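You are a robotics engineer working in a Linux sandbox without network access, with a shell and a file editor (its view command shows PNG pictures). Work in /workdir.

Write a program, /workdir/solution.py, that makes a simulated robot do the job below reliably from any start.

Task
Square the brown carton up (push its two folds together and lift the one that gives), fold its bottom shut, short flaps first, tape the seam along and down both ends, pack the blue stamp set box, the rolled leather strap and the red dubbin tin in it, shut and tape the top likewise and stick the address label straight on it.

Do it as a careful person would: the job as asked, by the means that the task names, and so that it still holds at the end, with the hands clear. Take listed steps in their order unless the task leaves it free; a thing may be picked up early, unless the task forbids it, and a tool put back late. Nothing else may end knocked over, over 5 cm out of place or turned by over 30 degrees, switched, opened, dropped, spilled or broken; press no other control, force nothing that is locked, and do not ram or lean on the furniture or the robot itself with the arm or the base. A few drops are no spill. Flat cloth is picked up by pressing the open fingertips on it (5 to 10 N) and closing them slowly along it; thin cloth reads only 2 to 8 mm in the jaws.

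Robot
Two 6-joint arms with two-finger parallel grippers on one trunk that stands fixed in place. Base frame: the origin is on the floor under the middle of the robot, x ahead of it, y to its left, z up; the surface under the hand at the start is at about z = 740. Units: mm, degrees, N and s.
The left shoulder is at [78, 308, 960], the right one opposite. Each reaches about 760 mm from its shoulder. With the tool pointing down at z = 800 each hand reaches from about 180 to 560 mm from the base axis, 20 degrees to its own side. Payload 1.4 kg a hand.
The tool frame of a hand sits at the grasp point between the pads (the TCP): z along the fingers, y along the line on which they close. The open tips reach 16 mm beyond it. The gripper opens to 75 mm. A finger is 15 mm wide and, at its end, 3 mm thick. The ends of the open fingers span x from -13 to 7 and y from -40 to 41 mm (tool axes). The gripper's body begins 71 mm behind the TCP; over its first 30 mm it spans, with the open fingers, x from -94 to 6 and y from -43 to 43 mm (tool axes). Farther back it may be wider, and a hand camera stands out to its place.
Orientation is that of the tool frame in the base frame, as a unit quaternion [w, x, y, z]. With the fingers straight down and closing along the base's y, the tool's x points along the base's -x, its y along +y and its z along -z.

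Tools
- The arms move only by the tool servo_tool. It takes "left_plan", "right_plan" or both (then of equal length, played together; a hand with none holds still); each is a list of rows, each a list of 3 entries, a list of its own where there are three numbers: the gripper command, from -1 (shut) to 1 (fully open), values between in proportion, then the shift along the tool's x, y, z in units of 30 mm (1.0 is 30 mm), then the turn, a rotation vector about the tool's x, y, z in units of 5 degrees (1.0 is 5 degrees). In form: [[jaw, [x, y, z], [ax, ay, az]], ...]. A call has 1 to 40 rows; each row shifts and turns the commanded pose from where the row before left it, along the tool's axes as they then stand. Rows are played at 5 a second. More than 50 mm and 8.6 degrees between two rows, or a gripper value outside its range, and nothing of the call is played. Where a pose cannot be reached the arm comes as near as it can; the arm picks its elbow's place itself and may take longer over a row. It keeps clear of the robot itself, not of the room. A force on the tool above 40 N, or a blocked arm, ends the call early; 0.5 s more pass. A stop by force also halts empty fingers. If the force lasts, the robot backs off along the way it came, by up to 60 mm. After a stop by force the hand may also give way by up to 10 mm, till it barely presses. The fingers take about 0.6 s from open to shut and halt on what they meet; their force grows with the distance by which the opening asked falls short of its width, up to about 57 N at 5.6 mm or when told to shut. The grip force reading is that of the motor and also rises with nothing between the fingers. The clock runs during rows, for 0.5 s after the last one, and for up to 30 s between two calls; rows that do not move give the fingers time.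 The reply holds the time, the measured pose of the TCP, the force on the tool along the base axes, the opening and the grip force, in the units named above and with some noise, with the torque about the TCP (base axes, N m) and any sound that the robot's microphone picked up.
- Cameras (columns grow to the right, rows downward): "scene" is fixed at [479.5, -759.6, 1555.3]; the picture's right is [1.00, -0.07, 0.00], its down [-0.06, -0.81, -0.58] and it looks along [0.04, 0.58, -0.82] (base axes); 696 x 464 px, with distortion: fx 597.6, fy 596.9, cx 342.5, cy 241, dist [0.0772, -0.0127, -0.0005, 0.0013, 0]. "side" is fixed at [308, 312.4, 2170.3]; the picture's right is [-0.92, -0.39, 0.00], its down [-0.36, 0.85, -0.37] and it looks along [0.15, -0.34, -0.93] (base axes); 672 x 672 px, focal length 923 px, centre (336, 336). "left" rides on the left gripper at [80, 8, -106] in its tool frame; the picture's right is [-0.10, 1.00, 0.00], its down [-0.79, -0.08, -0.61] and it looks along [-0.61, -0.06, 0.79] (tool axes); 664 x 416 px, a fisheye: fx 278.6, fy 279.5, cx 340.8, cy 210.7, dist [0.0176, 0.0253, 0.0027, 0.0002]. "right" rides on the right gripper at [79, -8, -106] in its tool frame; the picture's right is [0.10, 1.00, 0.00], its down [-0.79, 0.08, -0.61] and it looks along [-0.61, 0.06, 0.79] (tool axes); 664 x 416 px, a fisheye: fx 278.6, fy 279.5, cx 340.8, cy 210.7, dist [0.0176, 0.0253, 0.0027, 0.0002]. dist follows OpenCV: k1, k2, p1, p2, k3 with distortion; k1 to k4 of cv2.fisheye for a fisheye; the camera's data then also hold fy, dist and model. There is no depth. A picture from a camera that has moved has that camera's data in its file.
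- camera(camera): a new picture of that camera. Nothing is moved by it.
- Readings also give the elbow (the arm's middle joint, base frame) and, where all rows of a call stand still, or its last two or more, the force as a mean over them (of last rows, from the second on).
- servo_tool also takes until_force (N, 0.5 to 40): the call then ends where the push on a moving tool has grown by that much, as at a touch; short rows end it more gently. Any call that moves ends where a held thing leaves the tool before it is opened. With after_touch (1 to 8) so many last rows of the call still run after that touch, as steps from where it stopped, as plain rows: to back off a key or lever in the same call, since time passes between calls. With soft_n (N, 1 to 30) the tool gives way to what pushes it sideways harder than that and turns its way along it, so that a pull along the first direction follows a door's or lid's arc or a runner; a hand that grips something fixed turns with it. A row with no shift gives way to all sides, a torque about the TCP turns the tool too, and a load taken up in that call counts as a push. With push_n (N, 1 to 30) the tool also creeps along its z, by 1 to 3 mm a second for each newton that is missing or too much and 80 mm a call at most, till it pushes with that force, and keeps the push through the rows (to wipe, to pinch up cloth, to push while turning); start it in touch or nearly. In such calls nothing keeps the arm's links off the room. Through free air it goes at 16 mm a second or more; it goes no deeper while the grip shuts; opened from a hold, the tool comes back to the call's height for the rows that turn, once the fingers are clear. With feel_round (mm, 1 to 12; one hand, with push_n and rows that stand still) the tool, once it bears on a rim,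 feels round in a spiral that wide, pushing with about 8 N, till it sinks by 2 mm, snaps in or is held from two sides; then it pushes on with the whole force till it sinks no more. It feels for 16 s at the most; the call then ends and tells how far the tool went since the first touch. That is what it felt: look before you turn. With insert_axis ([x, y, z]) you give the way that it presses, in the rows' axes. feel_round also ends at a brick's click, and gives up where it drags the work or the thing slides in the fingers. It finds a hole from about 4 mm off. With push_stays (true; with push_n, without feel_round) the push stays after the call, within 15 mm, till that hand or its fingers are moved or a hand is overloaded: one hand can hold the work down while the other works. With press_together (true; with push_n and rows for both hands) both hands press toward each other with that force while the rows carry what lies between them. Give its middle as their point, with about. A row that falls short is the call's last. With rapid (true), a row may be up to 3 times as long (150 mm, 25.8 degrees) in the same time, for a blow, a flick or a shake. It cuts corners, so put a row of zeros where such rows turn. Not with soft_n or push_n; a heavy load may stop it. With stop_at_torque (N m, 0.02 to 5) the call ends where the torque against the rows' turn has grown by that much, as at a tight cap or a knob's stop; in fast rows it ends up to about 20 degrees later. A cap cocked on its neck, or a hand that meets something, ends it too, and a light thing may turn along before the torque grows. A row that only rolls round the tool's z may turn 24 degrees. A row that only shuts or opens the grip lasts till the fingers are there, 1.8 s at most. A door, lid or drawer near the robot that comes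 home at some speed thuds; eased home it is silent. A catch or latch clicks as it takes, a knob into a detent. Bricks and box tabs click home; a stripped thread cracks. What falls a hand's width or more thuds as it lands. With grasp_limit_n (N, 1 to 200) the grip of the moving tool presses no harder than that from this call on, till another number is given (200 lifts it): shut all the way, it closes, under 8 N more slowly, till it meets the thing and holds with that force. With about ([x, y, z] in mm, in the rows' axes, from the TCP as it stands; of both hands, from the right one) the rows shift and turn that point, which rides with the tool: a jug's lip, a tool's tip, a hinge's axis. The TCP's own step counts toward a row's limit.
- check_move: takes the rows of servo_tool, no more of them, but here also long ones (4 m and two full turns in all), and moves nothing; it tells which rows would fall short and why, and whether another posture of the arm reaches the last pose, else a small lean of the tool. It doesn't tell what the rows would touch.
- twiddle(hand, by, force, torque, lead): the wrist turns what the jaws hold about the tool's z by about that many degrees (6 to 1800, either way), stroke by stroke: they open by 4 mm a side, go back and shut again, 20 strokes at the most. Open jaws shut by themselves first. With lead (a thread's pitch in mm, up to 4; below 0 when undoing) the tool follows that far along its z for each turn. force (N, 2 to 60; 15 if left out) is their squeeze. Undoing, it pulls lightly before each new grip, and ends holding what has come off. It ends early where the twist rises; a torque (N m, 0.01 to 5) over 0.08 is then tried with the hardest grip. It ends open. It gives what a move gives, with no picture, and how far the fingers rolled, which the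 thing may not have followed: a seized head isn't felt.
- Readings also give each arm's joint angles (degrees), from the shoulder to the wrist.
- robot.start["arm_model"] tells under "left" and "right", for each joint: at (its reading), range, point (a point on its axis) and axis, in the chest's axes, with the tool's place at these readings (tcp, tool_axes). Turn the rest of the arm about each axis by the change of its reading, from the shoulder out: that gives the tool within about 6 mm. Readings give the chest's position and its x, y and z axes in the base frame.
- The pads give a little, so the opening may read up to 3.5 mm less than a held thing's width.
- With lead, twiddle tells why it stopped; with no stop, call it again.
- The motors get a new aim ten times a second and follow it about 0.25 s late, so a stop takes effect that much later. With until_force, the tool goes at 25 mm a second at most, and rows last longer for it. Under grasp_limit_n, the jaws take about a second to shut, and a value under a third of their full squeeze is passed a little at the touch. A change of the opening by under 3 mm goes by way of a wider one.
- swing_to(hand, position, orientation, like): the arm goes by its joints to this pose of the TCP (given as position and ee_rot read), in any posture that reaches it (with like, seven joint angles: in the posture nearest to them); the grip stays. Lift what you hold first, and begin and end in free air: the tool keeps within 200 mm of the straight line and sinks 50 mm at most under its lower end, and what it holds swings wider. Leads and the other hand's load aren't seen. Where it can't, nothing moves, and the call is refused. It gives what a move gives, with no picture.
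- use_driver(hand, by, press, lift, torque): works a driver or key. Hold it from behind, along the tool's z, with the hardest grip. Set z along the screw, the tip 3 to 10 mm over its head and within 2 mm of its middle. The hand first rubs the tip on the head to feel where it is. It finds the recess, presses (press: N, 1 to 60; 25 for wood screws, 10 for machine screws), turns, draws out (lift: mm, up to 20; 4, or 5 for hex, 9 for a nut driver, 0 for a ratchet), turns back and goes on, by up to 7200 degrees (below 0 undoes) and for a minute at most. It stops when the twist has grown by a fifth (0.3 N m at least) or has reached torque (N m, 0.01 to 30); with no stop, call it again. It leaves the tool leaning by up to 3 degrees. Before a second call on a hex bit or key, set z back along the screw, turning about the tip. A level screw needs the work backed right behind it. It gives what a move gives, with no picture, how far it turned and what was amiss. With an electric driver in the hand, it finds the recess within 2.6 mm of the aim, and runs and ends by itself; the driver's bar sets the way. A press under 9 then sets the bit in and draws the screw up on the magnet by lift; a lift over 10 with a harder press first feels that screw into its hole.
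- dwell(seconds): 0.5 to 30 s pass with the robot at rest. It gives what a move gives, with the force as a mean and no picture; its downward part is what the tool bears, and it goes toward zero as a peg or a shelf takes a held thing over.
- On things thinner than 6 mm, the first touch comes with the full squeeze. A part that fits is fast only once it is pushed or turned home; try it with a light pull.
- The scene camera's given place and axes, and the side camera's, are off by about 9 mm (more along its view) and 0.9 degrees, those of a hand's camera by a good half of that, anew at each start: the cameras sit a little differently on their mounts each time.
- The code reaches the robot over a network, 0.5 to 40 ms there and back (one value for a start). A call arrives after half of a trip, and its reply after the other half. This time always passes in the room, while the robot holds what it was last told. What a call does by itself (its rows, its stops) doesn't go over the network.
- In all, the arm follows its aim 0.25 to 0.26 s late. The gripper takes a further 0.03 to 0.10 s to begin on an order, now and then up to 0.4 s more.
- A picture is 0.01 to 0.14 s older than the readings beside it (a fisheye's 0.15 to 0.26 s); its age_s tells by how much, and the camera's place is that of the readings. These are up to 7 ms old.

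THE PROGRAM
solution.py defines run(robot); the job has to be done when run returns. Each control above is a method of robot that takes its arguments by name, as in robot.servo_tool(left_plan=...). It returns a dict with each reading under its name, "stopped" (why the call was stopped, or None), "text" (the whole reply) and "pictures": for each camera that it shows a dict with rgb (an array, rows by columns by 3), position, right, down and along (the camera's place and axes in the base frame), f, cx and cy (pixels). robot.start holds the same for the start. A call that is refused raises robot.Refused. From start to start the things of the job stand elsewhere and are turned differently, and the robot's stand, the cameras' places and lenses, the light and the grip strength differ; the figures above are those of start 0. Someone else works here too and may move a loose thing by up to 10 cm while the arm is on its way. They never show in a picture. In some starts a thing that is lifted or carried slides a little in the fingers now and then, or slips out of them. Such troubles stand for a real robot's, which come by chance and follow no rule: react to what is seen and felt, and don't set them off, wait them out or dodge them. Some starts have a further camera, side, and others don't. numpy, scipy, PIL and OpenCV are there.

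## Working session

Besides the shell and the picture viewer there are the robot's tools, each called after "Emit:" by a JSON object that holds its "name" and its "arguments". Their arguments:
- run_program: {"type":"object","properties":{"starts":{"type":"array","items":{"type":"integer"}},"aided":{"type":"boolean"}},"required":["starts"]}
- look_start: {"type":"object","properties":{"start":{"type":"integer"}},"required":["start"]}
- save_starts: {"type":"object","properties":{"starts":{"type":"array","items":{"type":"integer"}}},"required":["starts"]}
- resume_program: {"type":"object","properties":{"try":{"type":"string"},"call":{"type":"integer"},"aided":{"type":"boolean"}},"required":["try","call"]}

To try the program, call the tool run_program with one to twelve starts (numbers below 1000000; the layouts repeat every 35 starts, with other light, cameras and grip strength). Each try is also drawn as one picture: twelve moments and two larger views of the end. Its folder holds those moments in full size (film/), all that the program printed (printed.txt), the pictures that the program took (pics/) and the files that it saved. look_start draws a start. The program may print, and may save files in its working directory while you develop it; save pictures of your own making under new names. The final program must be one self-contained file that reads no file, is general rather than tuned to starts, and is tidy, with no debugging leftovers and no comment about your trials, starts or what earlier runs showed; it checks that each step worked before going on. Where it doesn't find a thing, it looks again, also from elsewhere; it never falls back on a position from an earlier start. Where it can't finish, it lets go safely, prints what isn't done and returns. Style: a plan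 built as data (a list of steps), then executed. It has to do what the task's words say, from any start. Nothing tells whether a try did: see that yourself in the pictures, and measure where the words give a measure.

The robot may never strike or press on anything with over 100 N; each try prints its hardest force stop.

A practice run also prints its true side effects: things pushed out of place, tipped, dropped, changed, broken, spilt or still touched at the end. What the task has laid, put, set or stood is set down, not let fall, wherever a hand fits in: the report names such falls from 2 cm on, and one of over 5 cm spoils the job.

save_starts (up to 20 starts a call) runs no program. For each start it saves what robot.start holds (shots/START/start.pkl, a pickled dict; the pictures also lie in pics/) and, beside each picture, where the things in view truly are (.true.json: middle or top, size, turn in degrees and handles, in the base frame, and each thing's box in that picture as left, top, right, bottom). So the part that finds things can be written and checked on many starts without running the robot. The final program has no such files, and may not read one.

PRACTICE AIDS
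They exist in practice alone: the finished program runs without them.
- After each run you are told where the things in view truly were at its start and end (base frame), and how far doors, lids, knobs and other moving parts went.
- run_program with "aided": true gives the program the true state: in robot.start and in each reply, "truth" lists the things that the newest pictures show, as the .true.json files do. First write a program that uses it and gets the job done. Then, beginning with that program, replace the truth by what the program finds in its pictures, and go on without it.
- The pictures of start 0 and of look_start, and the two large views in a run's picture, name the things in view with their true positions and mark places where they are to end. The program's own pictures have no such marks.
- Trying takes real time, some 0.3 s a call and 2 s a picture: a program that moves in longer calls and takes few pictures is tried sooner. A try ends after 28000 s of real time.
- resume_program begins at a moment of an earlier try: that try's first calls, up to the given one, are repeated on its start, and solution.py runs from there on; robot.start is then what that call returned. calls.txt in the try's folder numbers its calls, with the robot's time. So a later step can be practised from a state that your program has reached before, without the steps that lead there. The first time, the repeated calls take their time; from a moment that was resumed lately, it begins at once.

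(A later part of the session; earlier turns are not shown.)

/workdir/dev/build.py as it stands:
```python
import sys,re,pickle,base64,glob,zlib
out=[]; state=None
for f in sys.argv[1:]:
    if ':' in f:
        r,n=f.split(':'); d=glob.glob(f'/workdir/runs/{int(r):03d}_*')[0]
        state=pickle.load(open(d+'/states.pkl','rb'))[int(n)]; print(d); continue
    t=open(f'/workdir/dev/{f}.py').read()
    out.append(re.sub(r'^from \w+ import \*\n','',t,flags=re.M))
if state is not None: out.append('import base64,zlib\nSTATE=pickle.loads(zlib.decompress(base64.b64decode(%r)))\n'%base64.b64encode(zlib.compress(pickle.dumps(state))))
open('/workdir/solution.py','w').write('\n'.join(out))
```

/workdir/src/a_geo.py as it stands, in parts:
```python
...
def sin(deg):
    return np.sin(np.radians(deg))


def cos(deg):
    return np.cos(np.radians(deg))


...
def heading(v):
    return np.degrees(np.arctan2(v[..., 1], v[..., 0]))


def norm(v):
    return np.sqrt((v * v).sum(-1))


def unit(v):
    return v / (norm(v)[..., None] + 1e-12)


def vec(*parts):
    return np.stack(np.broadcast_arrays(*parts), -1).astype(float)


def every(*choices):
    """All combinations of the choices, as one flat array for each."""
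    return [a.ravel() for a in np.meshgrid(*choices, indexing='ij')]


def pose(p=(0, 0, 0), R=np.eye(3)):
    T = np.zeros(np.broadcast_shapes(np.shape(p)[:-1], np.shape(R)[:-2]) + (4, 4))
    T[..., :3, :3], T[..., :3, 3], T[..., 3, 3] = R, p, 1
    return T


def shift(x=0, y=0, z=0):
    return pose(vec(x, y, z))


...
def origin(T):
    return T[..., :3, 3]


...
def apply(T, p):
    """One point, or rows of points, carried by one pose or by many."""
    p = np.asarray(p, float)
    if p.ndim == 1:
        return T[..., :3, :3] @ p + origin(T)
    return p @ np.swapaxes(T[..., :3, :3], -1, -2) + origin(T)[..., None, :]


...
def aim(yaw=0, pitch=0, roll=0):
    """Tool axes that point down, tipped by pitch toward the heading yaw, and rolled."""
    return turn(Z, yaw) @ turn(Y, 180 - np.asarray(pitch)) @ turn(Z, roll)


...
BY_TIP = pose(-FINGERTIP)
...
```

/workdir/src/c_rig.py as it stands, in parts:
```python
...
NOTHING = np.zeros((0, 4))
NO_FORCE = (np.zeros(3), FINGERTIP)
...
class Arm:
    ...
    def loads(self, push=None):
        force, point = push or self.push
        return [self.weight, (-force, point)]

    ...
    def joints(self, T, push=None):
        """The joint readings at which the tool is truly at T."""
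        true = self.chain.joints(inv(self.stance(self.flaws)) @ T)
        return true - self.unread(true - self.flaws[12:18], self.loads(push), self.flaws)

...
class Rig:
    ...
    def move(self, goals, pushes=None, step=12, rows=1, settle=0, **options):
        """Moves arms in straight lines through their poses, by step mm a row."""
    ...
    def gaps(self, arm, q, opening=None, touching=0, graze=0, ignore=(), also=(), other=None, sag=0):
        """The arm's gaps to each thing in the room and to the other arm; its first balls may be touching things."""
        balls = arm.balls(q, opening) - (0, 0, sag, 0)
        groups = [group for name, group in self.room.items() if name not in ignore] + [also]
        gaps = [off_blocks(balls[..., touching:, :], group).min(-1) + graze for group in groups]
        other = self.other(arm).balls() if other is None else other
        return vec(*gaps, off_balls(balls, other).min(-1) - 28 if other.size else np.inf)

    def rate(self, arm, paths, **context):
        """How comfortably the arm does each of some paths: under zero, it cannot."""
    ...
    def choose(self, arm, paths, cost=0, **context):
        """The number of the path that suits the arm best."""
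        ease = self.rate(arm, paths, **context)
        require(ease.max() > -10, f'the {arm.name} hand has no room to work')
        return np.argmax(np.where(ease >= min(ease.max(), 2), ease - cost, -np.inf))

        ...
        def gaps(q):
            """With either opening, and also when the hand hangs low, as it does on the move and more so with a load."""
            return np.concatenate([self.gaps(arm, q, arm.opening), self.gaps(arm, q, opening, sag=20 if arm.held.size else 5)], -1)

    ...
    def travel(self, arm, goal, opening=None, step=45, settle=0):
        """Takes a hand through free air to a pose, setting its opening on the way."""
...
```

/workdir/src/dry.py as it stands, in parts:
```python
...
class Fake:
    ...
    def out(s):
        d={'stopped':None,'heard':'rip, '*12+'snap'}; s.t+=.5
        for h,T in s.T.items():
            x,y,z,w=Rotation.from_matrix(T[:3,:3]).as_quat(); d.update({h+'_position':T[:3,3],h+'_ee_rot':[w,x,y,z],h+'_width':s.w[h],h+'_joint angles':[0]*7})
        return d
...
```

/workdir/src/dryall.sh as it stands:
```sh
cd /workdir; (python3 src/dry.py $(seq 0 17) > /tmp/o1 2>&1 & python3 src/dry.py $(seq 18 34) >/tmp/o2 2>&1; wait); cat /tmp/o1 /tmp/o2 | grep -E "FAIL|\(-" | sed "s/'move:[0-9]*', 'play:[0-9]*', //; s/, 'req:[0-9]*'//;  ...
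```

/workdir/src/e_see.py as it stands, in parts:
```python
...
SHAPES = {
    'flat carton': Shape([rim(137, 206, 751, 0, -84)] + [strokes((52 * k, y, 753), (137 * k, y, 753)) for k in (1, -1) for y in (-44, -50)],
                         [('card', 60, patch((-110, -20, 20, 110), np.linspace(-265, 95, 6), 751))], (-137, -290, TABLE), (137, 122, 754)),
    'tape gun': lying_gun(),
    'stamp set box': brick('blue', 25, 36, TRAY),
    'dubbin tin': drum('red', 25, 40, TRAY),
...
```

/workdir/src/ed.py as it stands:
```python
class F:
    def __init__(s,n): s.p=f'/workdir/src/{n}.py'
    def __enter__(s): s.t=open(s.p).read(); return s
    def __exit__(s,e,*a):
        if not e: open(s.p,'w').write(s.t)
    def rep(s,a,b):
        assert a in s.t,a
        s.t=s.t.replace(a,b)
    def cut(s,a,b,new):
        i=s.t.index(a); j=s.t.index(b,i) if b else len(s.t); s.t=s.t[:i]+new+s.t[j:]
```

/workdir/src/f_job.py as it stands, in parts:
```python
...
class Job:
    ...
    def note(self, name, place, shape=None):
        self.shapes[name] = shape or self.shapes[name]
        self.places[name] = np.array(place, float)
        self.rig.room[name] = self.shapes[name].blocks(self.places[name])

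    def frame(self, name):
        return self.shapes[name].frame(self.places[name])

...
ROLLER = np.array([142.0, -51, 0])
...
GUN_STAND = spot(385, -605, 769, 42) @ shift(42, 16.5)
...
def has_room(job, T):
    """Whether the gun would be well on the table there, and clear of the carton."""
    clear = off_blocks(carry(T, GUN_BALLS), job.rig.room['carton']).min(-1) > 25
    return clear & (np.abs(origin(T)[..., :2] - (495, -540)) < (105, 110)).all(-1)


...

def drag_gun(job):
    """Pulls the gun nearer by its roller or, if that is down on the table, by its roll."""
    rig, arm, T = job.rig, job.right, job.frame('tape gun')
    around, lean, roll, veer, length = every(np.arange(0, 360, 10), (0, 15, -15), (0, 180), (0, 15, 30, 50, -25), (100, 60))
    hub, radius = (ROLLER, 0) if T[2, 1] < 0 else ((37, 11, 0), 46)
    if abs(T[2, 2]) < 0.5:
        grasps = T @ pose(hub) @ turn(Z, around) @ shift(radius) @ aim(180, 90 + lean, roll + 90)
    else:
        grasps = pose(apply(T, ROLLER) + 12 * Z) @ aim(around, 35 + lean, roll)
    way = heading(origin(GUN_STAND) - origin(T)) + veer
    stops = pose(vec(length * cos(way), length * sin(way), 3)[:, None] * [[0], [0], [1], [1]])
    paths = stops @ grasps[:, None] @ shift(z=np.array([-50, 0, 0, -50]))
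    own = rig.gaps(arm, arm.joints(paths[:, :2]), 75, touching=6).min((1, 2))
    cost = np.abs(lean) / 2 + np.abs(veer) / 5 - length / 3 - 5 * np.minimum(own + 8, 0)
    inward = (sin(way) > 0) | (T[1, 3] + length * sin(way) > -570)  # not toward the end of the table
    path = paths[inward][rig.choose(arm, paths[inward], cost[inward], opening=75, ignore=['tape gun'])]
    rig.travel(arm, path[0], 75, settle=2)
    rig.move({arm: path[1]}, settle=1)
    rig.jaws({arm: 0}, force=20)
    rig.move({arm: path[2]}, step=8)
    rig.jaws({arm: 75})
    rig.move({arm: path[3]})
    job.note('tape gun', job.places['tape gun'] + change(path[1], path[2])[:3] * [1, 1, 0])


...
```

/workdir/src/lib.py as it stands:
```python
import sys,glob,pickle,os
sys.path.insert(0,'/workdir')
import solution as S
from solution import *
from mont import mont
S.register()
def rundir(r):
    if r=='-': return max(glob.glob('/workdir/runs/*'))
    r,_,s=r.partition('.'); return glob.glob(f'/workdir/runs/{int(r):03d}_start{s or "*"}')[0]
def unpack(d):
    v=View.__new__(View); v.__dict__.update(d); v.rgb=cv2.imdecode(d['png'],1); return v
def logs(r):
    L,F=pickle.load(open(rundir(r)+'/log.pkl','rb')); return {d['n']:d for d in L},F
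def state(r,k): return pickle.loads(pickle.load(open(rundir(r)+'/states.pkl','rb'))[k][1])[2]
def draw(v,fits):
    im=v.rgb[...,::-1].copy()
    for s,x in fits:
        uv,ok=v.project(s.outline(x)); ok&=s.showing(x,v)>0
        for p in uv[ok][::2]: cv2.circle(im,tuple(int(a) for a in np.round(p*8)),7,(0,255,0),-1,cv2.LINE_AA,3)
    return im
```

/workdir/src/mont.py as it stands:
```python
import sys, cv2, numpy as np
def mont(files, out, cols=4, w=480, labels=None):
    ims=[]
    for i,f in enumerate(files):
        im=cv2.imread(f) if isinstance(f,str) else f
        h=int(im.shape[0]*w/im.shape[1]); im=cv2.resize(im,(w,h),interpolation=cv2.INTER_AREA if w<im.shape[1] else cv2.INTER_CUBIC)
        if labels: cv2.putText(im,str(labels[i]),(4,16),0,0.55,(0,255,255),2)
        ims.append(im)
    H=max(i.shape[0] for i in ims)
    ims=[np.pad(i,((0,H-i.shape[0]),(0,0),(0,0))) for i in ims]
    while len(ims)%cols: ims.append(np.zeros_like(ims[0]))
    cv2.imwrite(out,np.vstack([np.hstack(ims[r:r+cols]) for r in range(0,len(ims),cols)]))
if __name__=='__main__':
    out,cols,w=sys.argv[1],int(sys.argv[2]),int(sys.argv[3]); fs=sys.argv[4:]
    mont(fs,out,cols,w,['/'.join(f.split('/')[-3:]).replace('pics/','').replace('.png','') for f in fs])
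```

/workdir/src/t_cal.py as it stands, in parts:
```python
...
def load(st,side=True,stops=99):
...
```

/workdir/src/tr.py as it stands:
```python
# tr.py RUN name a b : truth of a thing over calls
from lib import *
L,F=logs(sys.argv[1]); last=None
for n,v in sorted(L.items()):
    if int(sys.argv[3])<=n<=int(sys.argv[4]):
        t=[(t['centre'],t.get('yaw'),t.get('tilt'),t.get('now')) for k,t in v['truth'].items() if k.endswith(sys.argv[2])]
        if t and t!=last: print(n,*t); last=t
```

```bash
cd /workdir && cat src/t_fall.py; cat > /tmp/q3.py <<'E'
import sys; sys.path.insert(0,'/workdir/src')
from lib import *
job=state('111',50); rig,arm=job.rig,job.right
for place in [(616,-651,62),(616,-651,100),(640,-600,20),(600,-700,-20),(560,-720,-60),(680,-500,0),(680,-500,150),(620,-660,200),(620,-660,-90)]:
  job.note('tape gun',place,SHAPES['tape gun']); T=job.frame('tape gun'); out=[]
  for pt in (ROLLER+12*Z,(-60,-16,2),(-125,-16,2)):
    for pitch in (35,50,62,72):
        around,roll,veer,length=every(np.arange(0,360,10),(0,180),(0,15,30,50,-25),(100,60))
        grasps=pose(apply(T,pt))@aim(around,pitch,roll)
        way=heading(origin(GUN_STAND)-origin(T))+veer
        stops=pose(vec(length*cos(way),length*sin(way),3)[:,None]*[[0],[0],[1],[1]])
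        paths=stops@grasps[:,None]@shift(z=np.array([-50,0,0,-50]))
        own=rig.gaps(arm,arm.joints(paths[:,:2]),75,touching=6).min((1,2))
        e=rig.rate(arm,paths,opening=75,ignore=['tape gun'],other=NOTHING); ok=e>min(e.max()-1,2)
        out.append(f'{e.max():.0f}/{own[ok].max():.0f}')
    out.append('|')
  print(place,*out)
E
python3 /tmp/q3.py
```

```text
import sys; A=sys.argv[1:]; sys.argv=['x']; sys.path.insert(0,'/workdir/src')
exec(open('/workdir/src/dry.py').read().split("for st in [int")[0])
Rig.choose=choose; Rig.play=play
top0,drag0,take0=S.topple_gun,S.drag_gun,S.take_gun
def top(job):
    T=job.frame('tape gun'); o.append('t'); top0(job); T=toppled(T); job.note('tape gun',np.r_[origin(T)[:2],yaw_of(T)],SHAPES['tape gun'])
def drag(job):
    o.append('d'); drag0(job); o.append(I(job.places['tape gun'][:2]))
    if off_blocks(carry(job.frame('tape gun'),GUN_BALLS),job.rig.room['carton']).min()<-5: o.append('HIT')
def take(job,g): o.append('m'); take0(job,g)
S.topple_gun,S.drag_gun,S.take_gun=top,drag,take
R=np.random.default_rng(int(A[0])); ok=n=0
while n<int(A[1]):
    job=Job(Fake(1)); job.lay=layout(1); o=[]
    job.note('carton',np.r_[490,-230,25,0,52,88,52,88],BOTTOM_UP)
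    g=R.integers(4); p=np.r_[R.uniform(500,740),R.uniform(-680,-380),R.uniform(-180,180)]
    if n==0 and A[0]=='0': g,p=1,np.array([664,-646,103.])
    job.note('tape gun',p,guises_of('tape gun')[g])
    if off_blocks(carry(job.frame('tape gun'),GUN_BALLS),job.rig.room['carton']+job.rig.room['board']).min()<0: continue
    n+=1
    try: job.rest(job.right); bring_gun(job,GUN_STAND); ok+=1; ('HIT' in o or n==1) and print('ok',g,I(p),*o)
    except Exception as e: print('FAIL',g,I(p),*o,str(e)[-22:],[f.name for f in traceback.extract_tb(e.__traceback__)][-3:-1])
print(ok,'of',n)
(616, -651, 62) -121/26 -121/17 -38/-15 -31/-27 | -121/40 17/5 -13/-13 -37/-37 | -121/44 -105/17 -13/-13 -37/-37 |
(616, -651, 100) 25/16 25/15 -3/-3 -27/-27 | -121/20 -121/9 -13/-13 -37/-37 | -121/25 -121/9 -121/-3 -121/-14 |
(640, -600, 20) -121/35 -121/14 -121/2 -121/-15 | 18/15 17/17 -13/-13 -37/-37 | 18/29 17/17 -13/-13 -37/-37 |
(600, -700, -20) -121/24 -121/15 -121/4 -121/1 | 18/23 17/17 -13/-13 -37/-37 | 18/30 17/17 -13/-13 -37/-37 |
(560, -720, -60) -121/31 -121/20 -121/4 -121/-6 | 18/23 17/17 -13/-13 -37/-37 | 18/30 17/17 -13/-13 -37/-37 |
(680, -500, 0) -121/17 -121/13 -121/-3 -121/-19 | 18/23 17/17 -13/-13 -37/-37 | 18/30 17/17 -13/-13 -37/-37 |
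(680, -500, 150) 11/-10 1/-10 -3/-3 -27/-27 | -121/3 -121/2 -53/-33 -46/-37 | -121/-1 -121/0 -121/-9 -121/-29 |
(620, -660, 200) 25/22 25/22 -3/-3 -27/-27 | -121/38 4/3 -13/-13 -37/-37 | -121/38 -121/14 -121/-11 -37/-37 |
(620, -660, -90) -121/49 -121/25 -3/-3 -27/-27 | 18/16 17/17 -13/-13 -37/-37 | 18/20 17/17 -13/-13 -37/-37 |
```

```bash
cd /workdir/src && cp f_job.py /tmp/f_job_before_rake.py && cat > _e.py <<'E'
from ed import *
with F('f_job') as f:
    f.rep('''    """Whether the gun would be well on the table there, and clear of the carton."""''','''    """Whether the gun would be well on the table there, within reach and clear of the carton."""''')
    f.rep('''    return clear & (np.abs(origin(T)[..., :2] - (495, -540)) < (105, 110)).all(-1)''','''    near = norm((origin(T) - job.right.chain.base)[..., :2]) < 570
    return clear & near & (np.abs(origin(T)[..., :2] - (495, -540)) < (105, 110)).all(-1)''')
    f.rep('''def drag_gun(job):
''','''def rake_gun(job):
    """Draws a lying gun nearer with the fingertips pressed on its roll."""
    rig, arm, T = job.rig, job.right, job.frame('tape gun')
    way = 90 * unit(origin(GUN_STAND) - origin(T))
    tips = pose(apply(T, (37, 11, 0)) + np.outer([66, 26, 26, 66], Z) + np.outer([0, 0, 1, 1], way))
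    paths = tips @ (aim(*every(np.arange(-90, 61, 10), (35, 45, 55))) @ BY_TIP)[:, None]
    path = paths[rig.choose(arm, paths, 10 * paths[:, 0, 2, 2], opening=0, ignore=['tape gun'])]
    rig.travel(arm, path[0], 0, settle=1)
    rig.move({arm: path[1]}, {arm: -14 * Z}, step=8)
    rig.move({arm: path[2]}, {arm: way / 12 - 14 * Z}, step=6)
    rig.move({arm: path[3]}, {arm: NO_FORCE})
    job.note('tape gun', job.places['tape gun'] + way * [1, 1, 0])


def drag_gun(job):
''')
    f.rep('''    path = paths[inward][rig.choose(arm''','''    if abs(T[2, 2]) > 0.5 and rig.rate(arm, paths[inward], opening=75, ignore=['tape gun']).max() < 0:
        return rake_gun(job)
    path = paths[inward][rig.choose(arm''')
E
python3 _e.py; cd ..; python3 src/build.py; cat > /tmp/q2.py <<'E'
import sys; sys.path.insert(0,'/workdir/src')
from lib import *
d=rundir('111'); St=pickle.load(open(d+'/states.pkl','rb'))
k,n,job=pickle.loads(St[50][1]); print(job.right.chain.base)
job.note('tape gun',(616,-651,62),SHAPES['tape gun'])
St[51]=(309,pickle.dumps((2,309,job))); pickle.dump(St,open(d+'/states.pkl','wb'))
E
python3 /tmp/q2.py; timeout 100 python3 src/t_fall.py 0 25; python3 src/build.py from=111.1040:51 last=2 retry=1 trace=2-2; grep -n "^309\|^84 " runs/114_start1040/calls.txt
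```

```text
[  60.2 -300.   959.9]
ok 1 664,-646,103 d 620,-606 m m
25 of 25
resume 111_start1040 309
84:84 132.0 s camera
309:309 467.3 s camera
```

Emit:
{"name": "resume_program", "arguments": {"try": "114_start1040", "call": 309, "aided": true}}

```text
start 1040: the program ran to its end; ended at 527 s after 45 calls; force stops 0; side effects: none; picture: runs/115_start1040/film.png
truly, at the start (base frame, mm): brown carton middle [522.0, -31.0, 742.0], turned -92.0 degrees; blue stamp set box middle [514.0, 201.0, 762.0], turned -93.0 degrees; brown carton inside top [478.0, -30.0, 828.0], turned -92.0 degrees; rolled leather strap middle [428.0, 249.0, 760.0], turned -93.0 degrees; red dubbin tin middle [423.0, 164.0, 764.0], turned -93.0 degrees; address label middle [673.0, 170.0, 815.0], turned -97.0 degrees; brown carton front bottom flap middle [428.0, -28.0, 742.0], turned to 0.0 degrees (shut 90.0, open 0.0); brown carton left bottom flap middle [433.0, 7.0, 749.0], turned to 0.0 degrees (shut 90.0, open 0.0); brown carton back bottom flap middle [423.0, -198.0, 752.0], turned to 0.0 degrees (shut 90.0, open 0.0); brown carton right bottom flap middle [426.0, -233.0, 745.0], turned to -0.0 degrees (shut 90.0, open 0.0); brown carton left wall middle [523.0, 4.0, 749.0], turned to 2.0 degrees (shut 90.0, open 0.0); brown carton back wall middle [517.0, -201.0, 752.0], turned to 178.0 degrees (shut 90.0, open 0.0); brown carton right wall middle [516.0, -236.0, 745.0], turned to 2.0 degrees (shut 90.0, open 0.0); prize tray middle [468.0, 204.0, 746.0], turned -93.0 degrees; brown carton left top flap middle [613.0, 1.0, 749.0], turned to 0.0 degrees (shut 90.0, open 0.0); brown carton front top flap middle [616.0, -34.0, 742.0], turned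 to 0.0 degrees (shut 90.0, open 0.0)
truly, at the end (base frame, mm): brown carton middle [403.0, -282.0, 876.0], turned -58.0 degrees; blue stamp set box middle [514.0, 201.0, 762.0], turned -93.0 degrees; brown carton inside top [477.0, -236.0, 921.0], turned -58.0 degrees; rolled leather strap middle [428.0, 249.0, 760.0], turned -93.0 degrees; red dubbin tin middle [423.0, 164.0, 764.0], turned -93.0 degrees; address label middle [673.0, 170.0, 815.0], turned -97.0 degrees; red tape gun middle [407.0, -564.0, 769.0], turned 40.0 degrees; brown carton right wall middle [542.0, -342.0, 876.0], turned to 87.9 degrees (shut 90.0, open 0.0); brown carton right top flap middle [541.0, -342.0, 787.0], turned to 1.2 degrees (shut 90.0, open 0.0); brown carton front top flap middle [404.0, -281.0, 783.0], turned to 1.9 degrees (shut 90.0, open 0.0); brown carton right bottom flap middle [521.0, -305.0, 924.0], turned to 88.9 degrees (shut 90.0, open 0.0); prize tray middle [468.0, 204.0, 746.0], turned -93.0 degrees; brown carton front bottom flap middle [432.0, -264.0, 953.0], turned to 53.0 degrees (shut 90.0, open 0.0); brown carton back bottom flap middle [524.0, -214.0, 953.0], turned to 53.0 degrees (shut 90.0, open 0.0)
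truly, parts that move: brown carton front bottom flap turns from 90 (shut) to 0 (open) degrees: 0 at the start, 0 to 53 on the way, 53 at the end; brown carton left bottom flap turns from 90 (shut) to 0 (open) degrees: 0 at the start, 0 to 88.9 on the way, 88.9 at the end; brown carton back bottom flap turns from 90 (shut) to 0 (open) degrees: 0 at the start, 0 to 53 on the way, 53 at the end; brown carton right bottom flap turns from 90 (shut) to 0 (open) degrees: -0 at the start, -0 to 88.9 on the way, 88.9 at the end; brown carton left wall turns from 90 (shut) to 0 (open) degrees: 2 at the start, 2 to 87.9 on the way, 87.9 at the end; brown carton back wall turns from 90 (shut) to 0 (open) degrees: 178 at the start, 92.1 to 178 on the way, 92.1 at the end; brown carton right wall turns from 90 (shut) to 0 (open) degrees: 2 at the start, 2 to 87.9 on the way, 87.9 at the end; brown carton left top flap turns from 90 (shut) to 0 (open) degrees: 0 at the start, 0 to 0 on the way, 0 at the end
```

```bash
cd /workdir; cut -c1-200 runs/115_start1040/out.txt | head -50; python3 src/tr.py 115 "tape gun" 0 999
```

```text
    313 rake_gun r e-9,1,-1,0,2,-2 F-5,4,24 w0/40 
    314 rake_gun r e-7,-2,-2,0,1,-2 F6,-1,20 w0/40 
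    315 rake_gun r e-3,-2,-2,0,1,0 F1,-1,-1 w0/40 
  see 319 tape gun 542,-622,69 ev 44,86 0,50 11,10 4,40 17,14 
    323 drag_gun r e1,2,0,1,0,0 F-5,1,0 w75/0 
    325 drag_gun r e-1,1,-1,0,0,0 F-1,1,0 w23/18 
    326 drag_gun r e-2,2,-3,0,0,1 F4,0,-2 w23/16 
    327 drag_gun r e-1,0,-1,-1,0,1 F0,0,0 w75/0 
    328 drag_gun r e-1,-1,-1,0,0,0 F4,0,-1 w75/0 
  see 332 tape gun 439,-608,72 ev 71,93 
  see 337 tape gun 431,-605,70 ev 87,73 10,93 28,54 33,80 42,91 
    339 take_gun r e0,0,0,0,0,0 F0,1,0 w60/0 
    340 take_gun r e-2,0,1,0,0,-1 F0,1,1 w60/0 
    343 take_gun r e-1,1,-2,0,0,0 F3,-3,2 w22/58 
    344 take_gun r eR0,2,0 F0,-1,-5 w22/58 
    346 settle r eR-1,0,1 F2,-2,-5 w22/58 
    347 lay_gun r eR-1,-1,2 F0,1,-3 w22/58 
    348 lay_gun r e0,0,0,0,0,-1 F-2,1,2 w50/0 
    349 lay_gun r e-1,1,1,0,0,-1 F1,0,-2 w50/0 
  see 353 tape gun 409,-570,40 ev 95,97 
DONE 2 lay the tape gun ready call 354 t=527
317 ([538.0, -611.0, 769.0], 74.0, 0, None)
330 ([431.0, -599.0, 769.0], 70.0, 0, None)
351 ([407.0, -564.0, 769.0], 40.0, 0, None)
```

```bash
cd /workdir && python3 src/build.py && timeout 400 sh src/dryall.sh 2>&1 | tail -3 | cut -c1-300; python3 src/build.py final && awk 'length>140' solution.py | wc -l; mkdir -p keep && cp solution.py keep/v4.py
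```

```text
0
```

Emit:
{"name": "run_program", "arguments": {"starts": [1044,1045,1046,1047]}}

```text
start 1044: the program ran to its end; ended at 908 s after 665 calls; force stops 0; side effects: none; picture: runs/116_start1044/film.png
truly, at the start (base frame, mm): brown carton middle [522.0, -168.0, 742.0], turned -80.0 degrees; blue stamp set box middle [506.0, 67.0, 762.0], turned -92.0 degrees; brown carton inside top [479.0, -176.0, 828.0], turned -80.0 degrees; rolled leather strap middle [420.0, 114.0, 760.0], turned -92.0 degrees; red dubbin tin middle [417.0, 28.0, 764.0], turned -92.0 degrees; address label middle [684.0, 35.0, 815.0], turned -111.0 degrees; brown carton left bottom flap middle [428.0, -149.0, 749.0], turned to 0.0 degrees (shut 90.0, open 0.0); brown carton front bottom flap middle [430.0, -185.0, 742.0], turned to 0.0 degrees (shut 90.0, open 0.0); brown carton left wall middle [516.0, -134.0, 749.0], turned to 2.0 degrees (shut 90.0, open 0.0); brown carton back bottom flap middle [460.0, -352.0, 752.0], turned to 0.0 degrees (shut 90.0, open 0.0); prize tray middle [460.0, 69.0, 746.0], turned -92.0 degrees; brown carton back wall middle [552.0, -336.0, 752.0], turned to 178.0 degrees (shut 90.0, open 0.0); brown carton left top flap middle [605.0, -118.0, 749.0], turned to 0.0 degrees (shut 90.0, open 0.0); brown carton front top flap middle [615.0, -152.0, 742.0], turned to 0.0 degrees (shut 90.0, open 0.0); brown carton back top flap middle [644.0, -319.0, 752.0], turned to 0.0 degrees (shut 90.0, open 0.0)
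truly, at the end (base frame, mm): brown carton middle [530.0, -172.0, 792.0], turned -65.0 degrees; address label middle [490.0, -190.0, 845.0], turned -156.0 degrees; brown carton back top flap middle [412.0, -229.0, 843.0], turned to 89.9 degrees (shut 90.0, open 0.0); brown carton back wall middle [373.0, -247.0, 792.0], turned to 90.6 degrees (shut 90.0, open 0.0); brown carton right top flap middle [484.0, -281.0, 839.0], turned to 90.0 degrees (shut 90.0, open 0.0); brown carton right wall middle [503.0, -320.0, 792.0], turned to 89.4 degrees (shut 90.0, open 0.0); brown carton front top flap middle [491.0, -191.0, 843.0], turned to 90.3 degrees (shut 90.0, open 0.0); brown carton left top flap middle [419.0, -138.0, 839.0], turned to 90.0 degrees (shut 90.0, open 0.0); brown carton left wall middle [400.0, -99.0, 792.0], turned to 89.4 degrees (shut 90.0, open 0.0); red tape gun middle [614.0, -566.0, 769.0], turned 29.0 degrees; prize tray middle [461.0, 69.0, 746.0], turned -92.0 degrees
truly, parts that move: brown carton left bottom flap turns from 90 (shut) to 0 (open) degrees: 0 at the start, 0 to 93.7 on the way, 89.7 at the end; brown carton front bottom flap turns from 90 (shut) to 0 (open) degrees: 0 at the start, 0 to 90.3 on the way, 90 at the end; brown carton left wall turns from 90 (shut) to 0 (open) degrees: 2 at the start, 2 to 135 on the way, 89.4 at the end; brown carton back bottom flap turns from 90 (shut) to 0 (open) degrees: 0 at the start, 0 to 90.3 on the way, 90 at the end; brown carton back wall turns from 90 (shut) to 0 (open) degrees: 178 at the start, 45 to 178 on the way, 90.6 at the end; brown carton left top flap turns from 90 (shut) to 0 (open) degrees: 0 at the start, 0 to 91.9 on the way, 90 at the end; brown carton front top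 flap turns from 90 (shut) to 0 (open) degrees: 0 at the start, -1.4 to 90.3 on the way, 90.3 at the end; brown carton back top flap turns from 90 (shut) to 0 (open) degrees: 0 at the start, -1.3 to 90.3 on the way, 89.9 at the end
The carton is packed, taped and labelled.

start 1045: the program ran to its end; ended at 891 s after 655 calls; force stops 1, the hardest at 40 N; side effects: none; picture: runs/116_start1045/film.png
truly, at the start (base frame, mm): brown carton middle [428.0, -244.0, 742.0], turned -105.0 degrees; blue stamp set box middle [414.0, 11.0, 762.0], turned -89.0 degrees; brown carton inside top [385.0, -233.0, 828.0], turned -105.0 degrees; rolled leather strap middle [326.0, 53.0, 760.0], turned -89.0 degrees; red dubbin tin middle [327.0, -33.0, 764.0], turned -89.0 degrees; address label middle [581.0, 16.0, 815.0], turned -98.0 degrees; brown carton left bottom flap middle [350.0, -187.0, 749.0], turned to 0.0 degrees (shut 90.0, open 0.0); brown carton front bottom flap middle [337.0, -220.0, 742.0], turned to 0.0 degrees (shut 90.0, open 0.0); brown carton left wall middle [437.0, -211.0, 749.0], turned to 2.0 degrees (shut 90.0, open 0.0); brown carton back bottom flap middle [293.0, -384.0, 752.0], turned to 0.0 degrees (shut 90.0, open 0.0); brown carton back wall middle [384.0, -408.0, 752.0], turned to 178.0 degrees (shut 90.0, open 0.0); brown carton right bottom flap middle [288.0, -419.0, 745.0], turned to -0.0 degrees (shut 90.0, open 0.0); brown carton left top flap middle [524.0, -234.0, 749.0], turned to 0.0 degrees (shut 90.0, open 0.0); brown carton front top flap middle [518.0, -269.0, 742.0], turned to 0.0 degrees (shut 90.0, open 0.0); brown carton right wall middle [374.0, -443.0, 745.0], turned to 2.0 degrees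 (shut 90.0, open 0.0); brown carton back top flap middle [474.0, -433.0, 752.0], turned to 0.0 degrees (shut 90.0, open 0.0)
truly, at the end (base frame, mm): brown carton middle [555.0, -187.0, 792.0], turned -58.0 degrees; address label middle [516.0, -211.0, 845.0], turned -149.0 degrees; brown carton back wall middle [408.0, -279.0, 792.0], turned to 90.5 degrees (shut 90.0, open 0.0); brown carton back top flap middle [444.0, -257.0, 843.0], turned to 89.9 degrees (shut 90.0, open 0.0); brown carton right top flap middle [522.0, -300.0, 839.0], turned to 90.0 degrees (shut 90.0, open 0.0); brown carton right wall middle [545.0, -337.0, 792.0], turned to 89.5 degrees (shut 90.0, open 0.0); red tape gun middle [474.0, -637.0, 769.0], turned 18.0 degrees; brown carton left top flap middle [440.0, -166.0, 839.0], turned to 90.0 degrees (shut 90.0, open 0.0); brown carton front top flap middle [518.0, -210.0, 843.0], turned to 90.3 degrees (shut 90.0, open 0.0); brown carton left wall middle [417.0, -130.0, 792.0], turned to 89.5 degrees (shut 90.0, open 0.0); brown carton left bottom flap middle [440.0, -166.0, 745.0], turned to 89.7 degrees (shut 90.0, open 0.0)
truly, parts that move: brown carton left bottom flap turns from 90 (shut) to 0 (open) degrees: 0 at the start, 0 to 93.3 on the way, 89.7 at the end; brown carton front bottom flap turns from 90 (shut) to 0 (open) degrees: 0 at the start, 0 to 90.3 on the way, 90 at the end; brown carton left wall turns from 90 (shut) to 0 (open) degrees: 2 at the start, 2 to 135 on the way, 89.5 at the end; brown carton back bottom flap turns from 90 (shut) to 0 (open) degrees: 0 at the start, 0 to 90.3 on the way, 90 at the end; brown carton back wall turns from 90 (shut) to 0 (open) degrees: 178 at the start, 45 to 178 on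 the way, 90.5 at the end; brown carton right bottom flap turns from 90 (shut) to 0 (open) degrees: -0 at the start, -0 to 102.7 on the way, 89.7 at the end; brown carton left top flap turns from 90 (shut) to 0 (open) degrees: 0 at the start, 0 to 93.2 on the way, 90 at the end; brown carton front top flap turns from 90 (shut) to 0 (open) degrees: 0 at the start, -2.2 to 90.3 on the way, 90.3 at the end
Could not square the carton up: the move was stopped: stopped in row 5 (right hand): the force on the tool passed its limit at 40 N (the readings are from after the stop); the commanded pose is now the measured one.
The carton is packed, taped and labelled.

start 1046: the program ran to its end; ended at 1014 s after 741 calls; force stops 0; side effects: none; picture: runs/116_start1046/film.png
truly, at the start (base frame, mm): brown carton middle [375.0, -132.0, 742.0], turned -85.0 degrees; blue stamp set box middle [355.0, 99.0, 762.0], turned -91.0 degrees; brown carton inside top [331.0, -136.0, 828.0], turned -85.0 degrees; rolled leather strap middle [268.0, 144.0, 760.0], turned -91.0 degrees; red dubbin tin middle [267.0, 58.0, 764.0], turned -91.0 degrees; address label middle [536.0, 76.0, 815.0], turned -97.0 degrees; brown carton left bottom flap middle [283.0, -105.0, 749.0], turned to 0.0 degrees (shut 90.0, open 0.0); brown carton front bottom flap middle [282.0, -140.0, 742.0], turned to 0.0 degrees (shut 90.0, open 0.0); brown carton left wall middle [372.0, -97.0, 749.0], turned to 2.0 degrees (shut 90.0, open 0.0); prize tray middle [309.0, 100.0, 746.0], turned -91.0 degrees; brown carton left top flap middle [462.0, -89.0, 749.0], turned to 0.0 degrees (shut 90.0, open 0.0); brown carton front top flap middle [469.0, -124.0, 742.0], turned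 to 0.0 degrees (shut 90.0, open 0.0); brown carton back bottom flap middle [296.0, -309.0, 752.0], turned to 0.0 degrees (shut 90.0, open 0.0); brown carton back wall middle [390.0, -301.0, 752.0], turned to 178.0 degrees (shut 90.0, open 0.0); brown carton right bottom flap middle [303.0, -344.0, 745.0], turned to -0.0 degrees (shut 90.0, open 0.0); brown carton right wall middle [393.0, -336.0, 745.0], turned to 2.0 degrees (shut 90.0, open 0.0)
truly, at the end (base frame, mm): brown carton middle [534.0, -190.0, 792.0], turned -60.0 degrees; address label middle [497.0, -215.0, 845.0], turned -151.0 degrees; brown carton back top flap middle [422.0, -258.0, 843.0], turned to 90.0 degrees (shut 90.0, open 0.0); brown carton back wall middle [385.0, -279.0, 792.0], turned to 90.5 degrees (shut 90.0, open 0.0); red tape gun middle [414.0, -575.0, 769.0], turned 19.0 degrees; brown carton right top flap middle [499.0, -303.0, 839.0], turned to 90.0 degrees (shut 90.0, open 0.0); brown carton right wall middle [521.0, -340.0, 792.0], turned to 89.5 degrees (shut 90.0, open 0.0); brown carton left top flap middle [420.0, -167.0, 839.0], turned to 90.0 degrees (shut 90.0, open 0.0); brown carton front top flap middle [497.0, -212.0, 843.0], turned to 90.3 degrees (shut 90.0, open 0.0); prize tray middle [309.0, 100.0, 746.0], turned -91.0 degrees; brown carton left wall middle [398.0, -130.0, 792.0], turned to 89.5 degrees (shut 90.0, open 0.0)
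truly, parts that move: brown carton left bottom flap turns from 90 (shut) to 0 (open) degrees: 0 at the start, 0 to 95.8 on the way, 89.7 at the end; brown carton front bottom flap turns from 90 (shut) to 0 (open) degrees: 0 at the start, 0 to 90.3 on the way, 90 at the end; brown carton left wall turns from 90 (shut) to 0 (open) degrees: 2 at the start, 2 to 135 on the way, 89.5 at the end; brown carton left top flap turns from 90 (shut) to 0 (open) degrees: 0 at the start, 0 to 92.6 on the way, 90 at the end; brown carton front top flap turns from 90 (shut) to 0 (open) degrees: 0 at the start, -1.2 to 90.3 on the way, 90.3 at the end; brown carton back bottom flap turns from 90 (shut) to 0 (open) degrees: 0 at the start, 0 to 90.3 on the way, 90 at the end; brown carton back wall turns from 90 (shut) to 0 (open) degrees: 178 at the start, 45 to 178 on the way, 90.5 at the end; brown carton right bottom flap turns from 90 (shut) to 0 (open) degrees: -0 at the start, -0 to 105.1 on the way, 89.7 at the end
Could not tape the bottom: the move was stopped: stopped in row 1 (right hand): the held thing left the tool; the commanded pose is now the measured one.
Could not pack the dubbin tin: the move was stopped: stopped in row 6 (right hand): the held thing left the tool; the commanded pose is now the measured one.
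Could not tape the top: the carton has slid out of reach.
The carton is packed, taped and labelled.

start 1047: the program ran to its end; ended at 892 s after 641 calls; force stops 0; side effects: none; picture: runs/116_start1047/film.png
truly, at the start (base frame, mm): brown carton middle [382.0, -183.0, 742.0], turned -93.0 degrees; blue stamp set box middle [377.0, 51.0, 762.0], turned -91.0 degrees; brown carton inside top [338.0, -181.0, 828.0], turned -93.0 degrees; rolled leather strap middle [290.0, 96.0, 760.0], turned -91.0 degrees; red dubbin tin middle [288.0, 10.0, 764.0], turned -91.0 degrees; address label middle [504.0, 73.0, 815.0], turned -98.0 degrees; brown carton back bottom flap middle [281.0, -349.0, 752.0], turned to 0.0 degrees (shut 90.0, open 0.0); brown carton front bottom flap middle [288.0, -179.0, 742.0], turned to 0.0 degrees (shut 90.0, open 0.0); brown carton back wall middle [374.0, -353.0, 752.0], turned to 178.0 degrees (shut 90.0, open 0.0); brown carton left bottom flap middle [294.0, -144.0, 749.0], turned to 0.0 degrees (shut 90.0, open 0.0); brown carton left wall middle [384.0, -148.0, 749.0], turned to 2.0 degrees (shut 90.0, open 0.0); brown carton back top flap middle [468.0, -357.0, 752.0], turned to 0.0 degrees (shut 90.0, open 0.0); brown carton front top flap middle [476.0, -187.0, 742.0], turned to 0.0 degrees (shut 90.0, open 0.0); brown carton left top flap middle [474.0, -152.0, 749.0], turned to 0.0 degrees (shut 90.0, open 0.0); prize tray middle [331.0, 52.0, 746.0], turned -91.0 degrees; red tape gun middle [437.0, -554.0, 769.0], turned 2.0 degrees
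truly, at the end (base frame, mm): brown carton middle [529.0, -168.0, 792.0], turned -63.0 degrees; address label middle [487.0, -187.0, 845.0], turned -155.0 degrees; brown carton back top flap middle [413.0, -227.0, 843.0], turned to 89.9 degrees (shut 90.0, open 0.0); brown carton back wall middle [374.0, -247.0, 792.0], turned to 90.6 degrees (shut 90.0, open 0.0); brown carton right top flap middle [487.0, -278.0, 839.0], turned to 90.0 degrees (shut 90.0, open 0.0); red tape gun middle [439.0, -556.0, 769.0], turned 1.0 degrees; brown carton right wall middle [506.0, -316.0, 792.0], turned to 89.4 degrees (shut 90.0, open 0.0); brown carton front top flap middle [490.0, -187.0, 843.0], turned to 90.3 degrees (shut 90.0, open 0.0); brown carton left top flap middle [417.0, -137.0, 839.0], turned to 90.0 degrees (shut 90.0, open 0.0); brown carton left wall middle [397.0, -98.0, 792.0], turned to 89.4 degrees (shut 90.0, open 0.0); prize tray middle [331.0, 52.0, 746.0], turned -91.0 degrees
truly, parts that move: brown carton back bottom flap turns from 90 (shut) to 0 (open) degrees: 0 at the start, 0 to 90.3 on the way, 90 at the end; brown carton front bottom flap turns from 90 (shut) to 0 (open) degrees: 0 at the start, 0 to 90.3 on the way, 90 at the end; brown carton back wall turns from 90 (shut) to 0 (open) degrees: 178 at the start, 45 to 178 on the way, 90.6 at the end; brown carton left bottom flap turns from 90 (shut) to 0 (open) degrees: 0 at the start, 0 to 92 on the way, 89.7 at the end; brown carton left wall turns from 90 (shut) to 0 (open) degrees: 2 at the start, 2 to 135 on the way, 89.4 at the end; brown carton back top flap turns from 90 (shut) to 0 (open) degrees: 0 at the start, -0.7 to 90.3 on the way, 89.9 at the end; brown carton front top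 flap turns from 90 (shut) to 0 (open) degrees: 0 at the start, -2.5 to 90.3 on the way, 90.3 at the end; brown carton left top flap turns from 90 (shut) to 0 (open) degrees: 0 at the start, 0 to 92.2 on the way, 90 at the end
The carton is packed, taped and labelled.
```

```bash
cd /workdir && pkill -f dry.py; python3 src/proof.py 116 220
```

```text
(no output)
```

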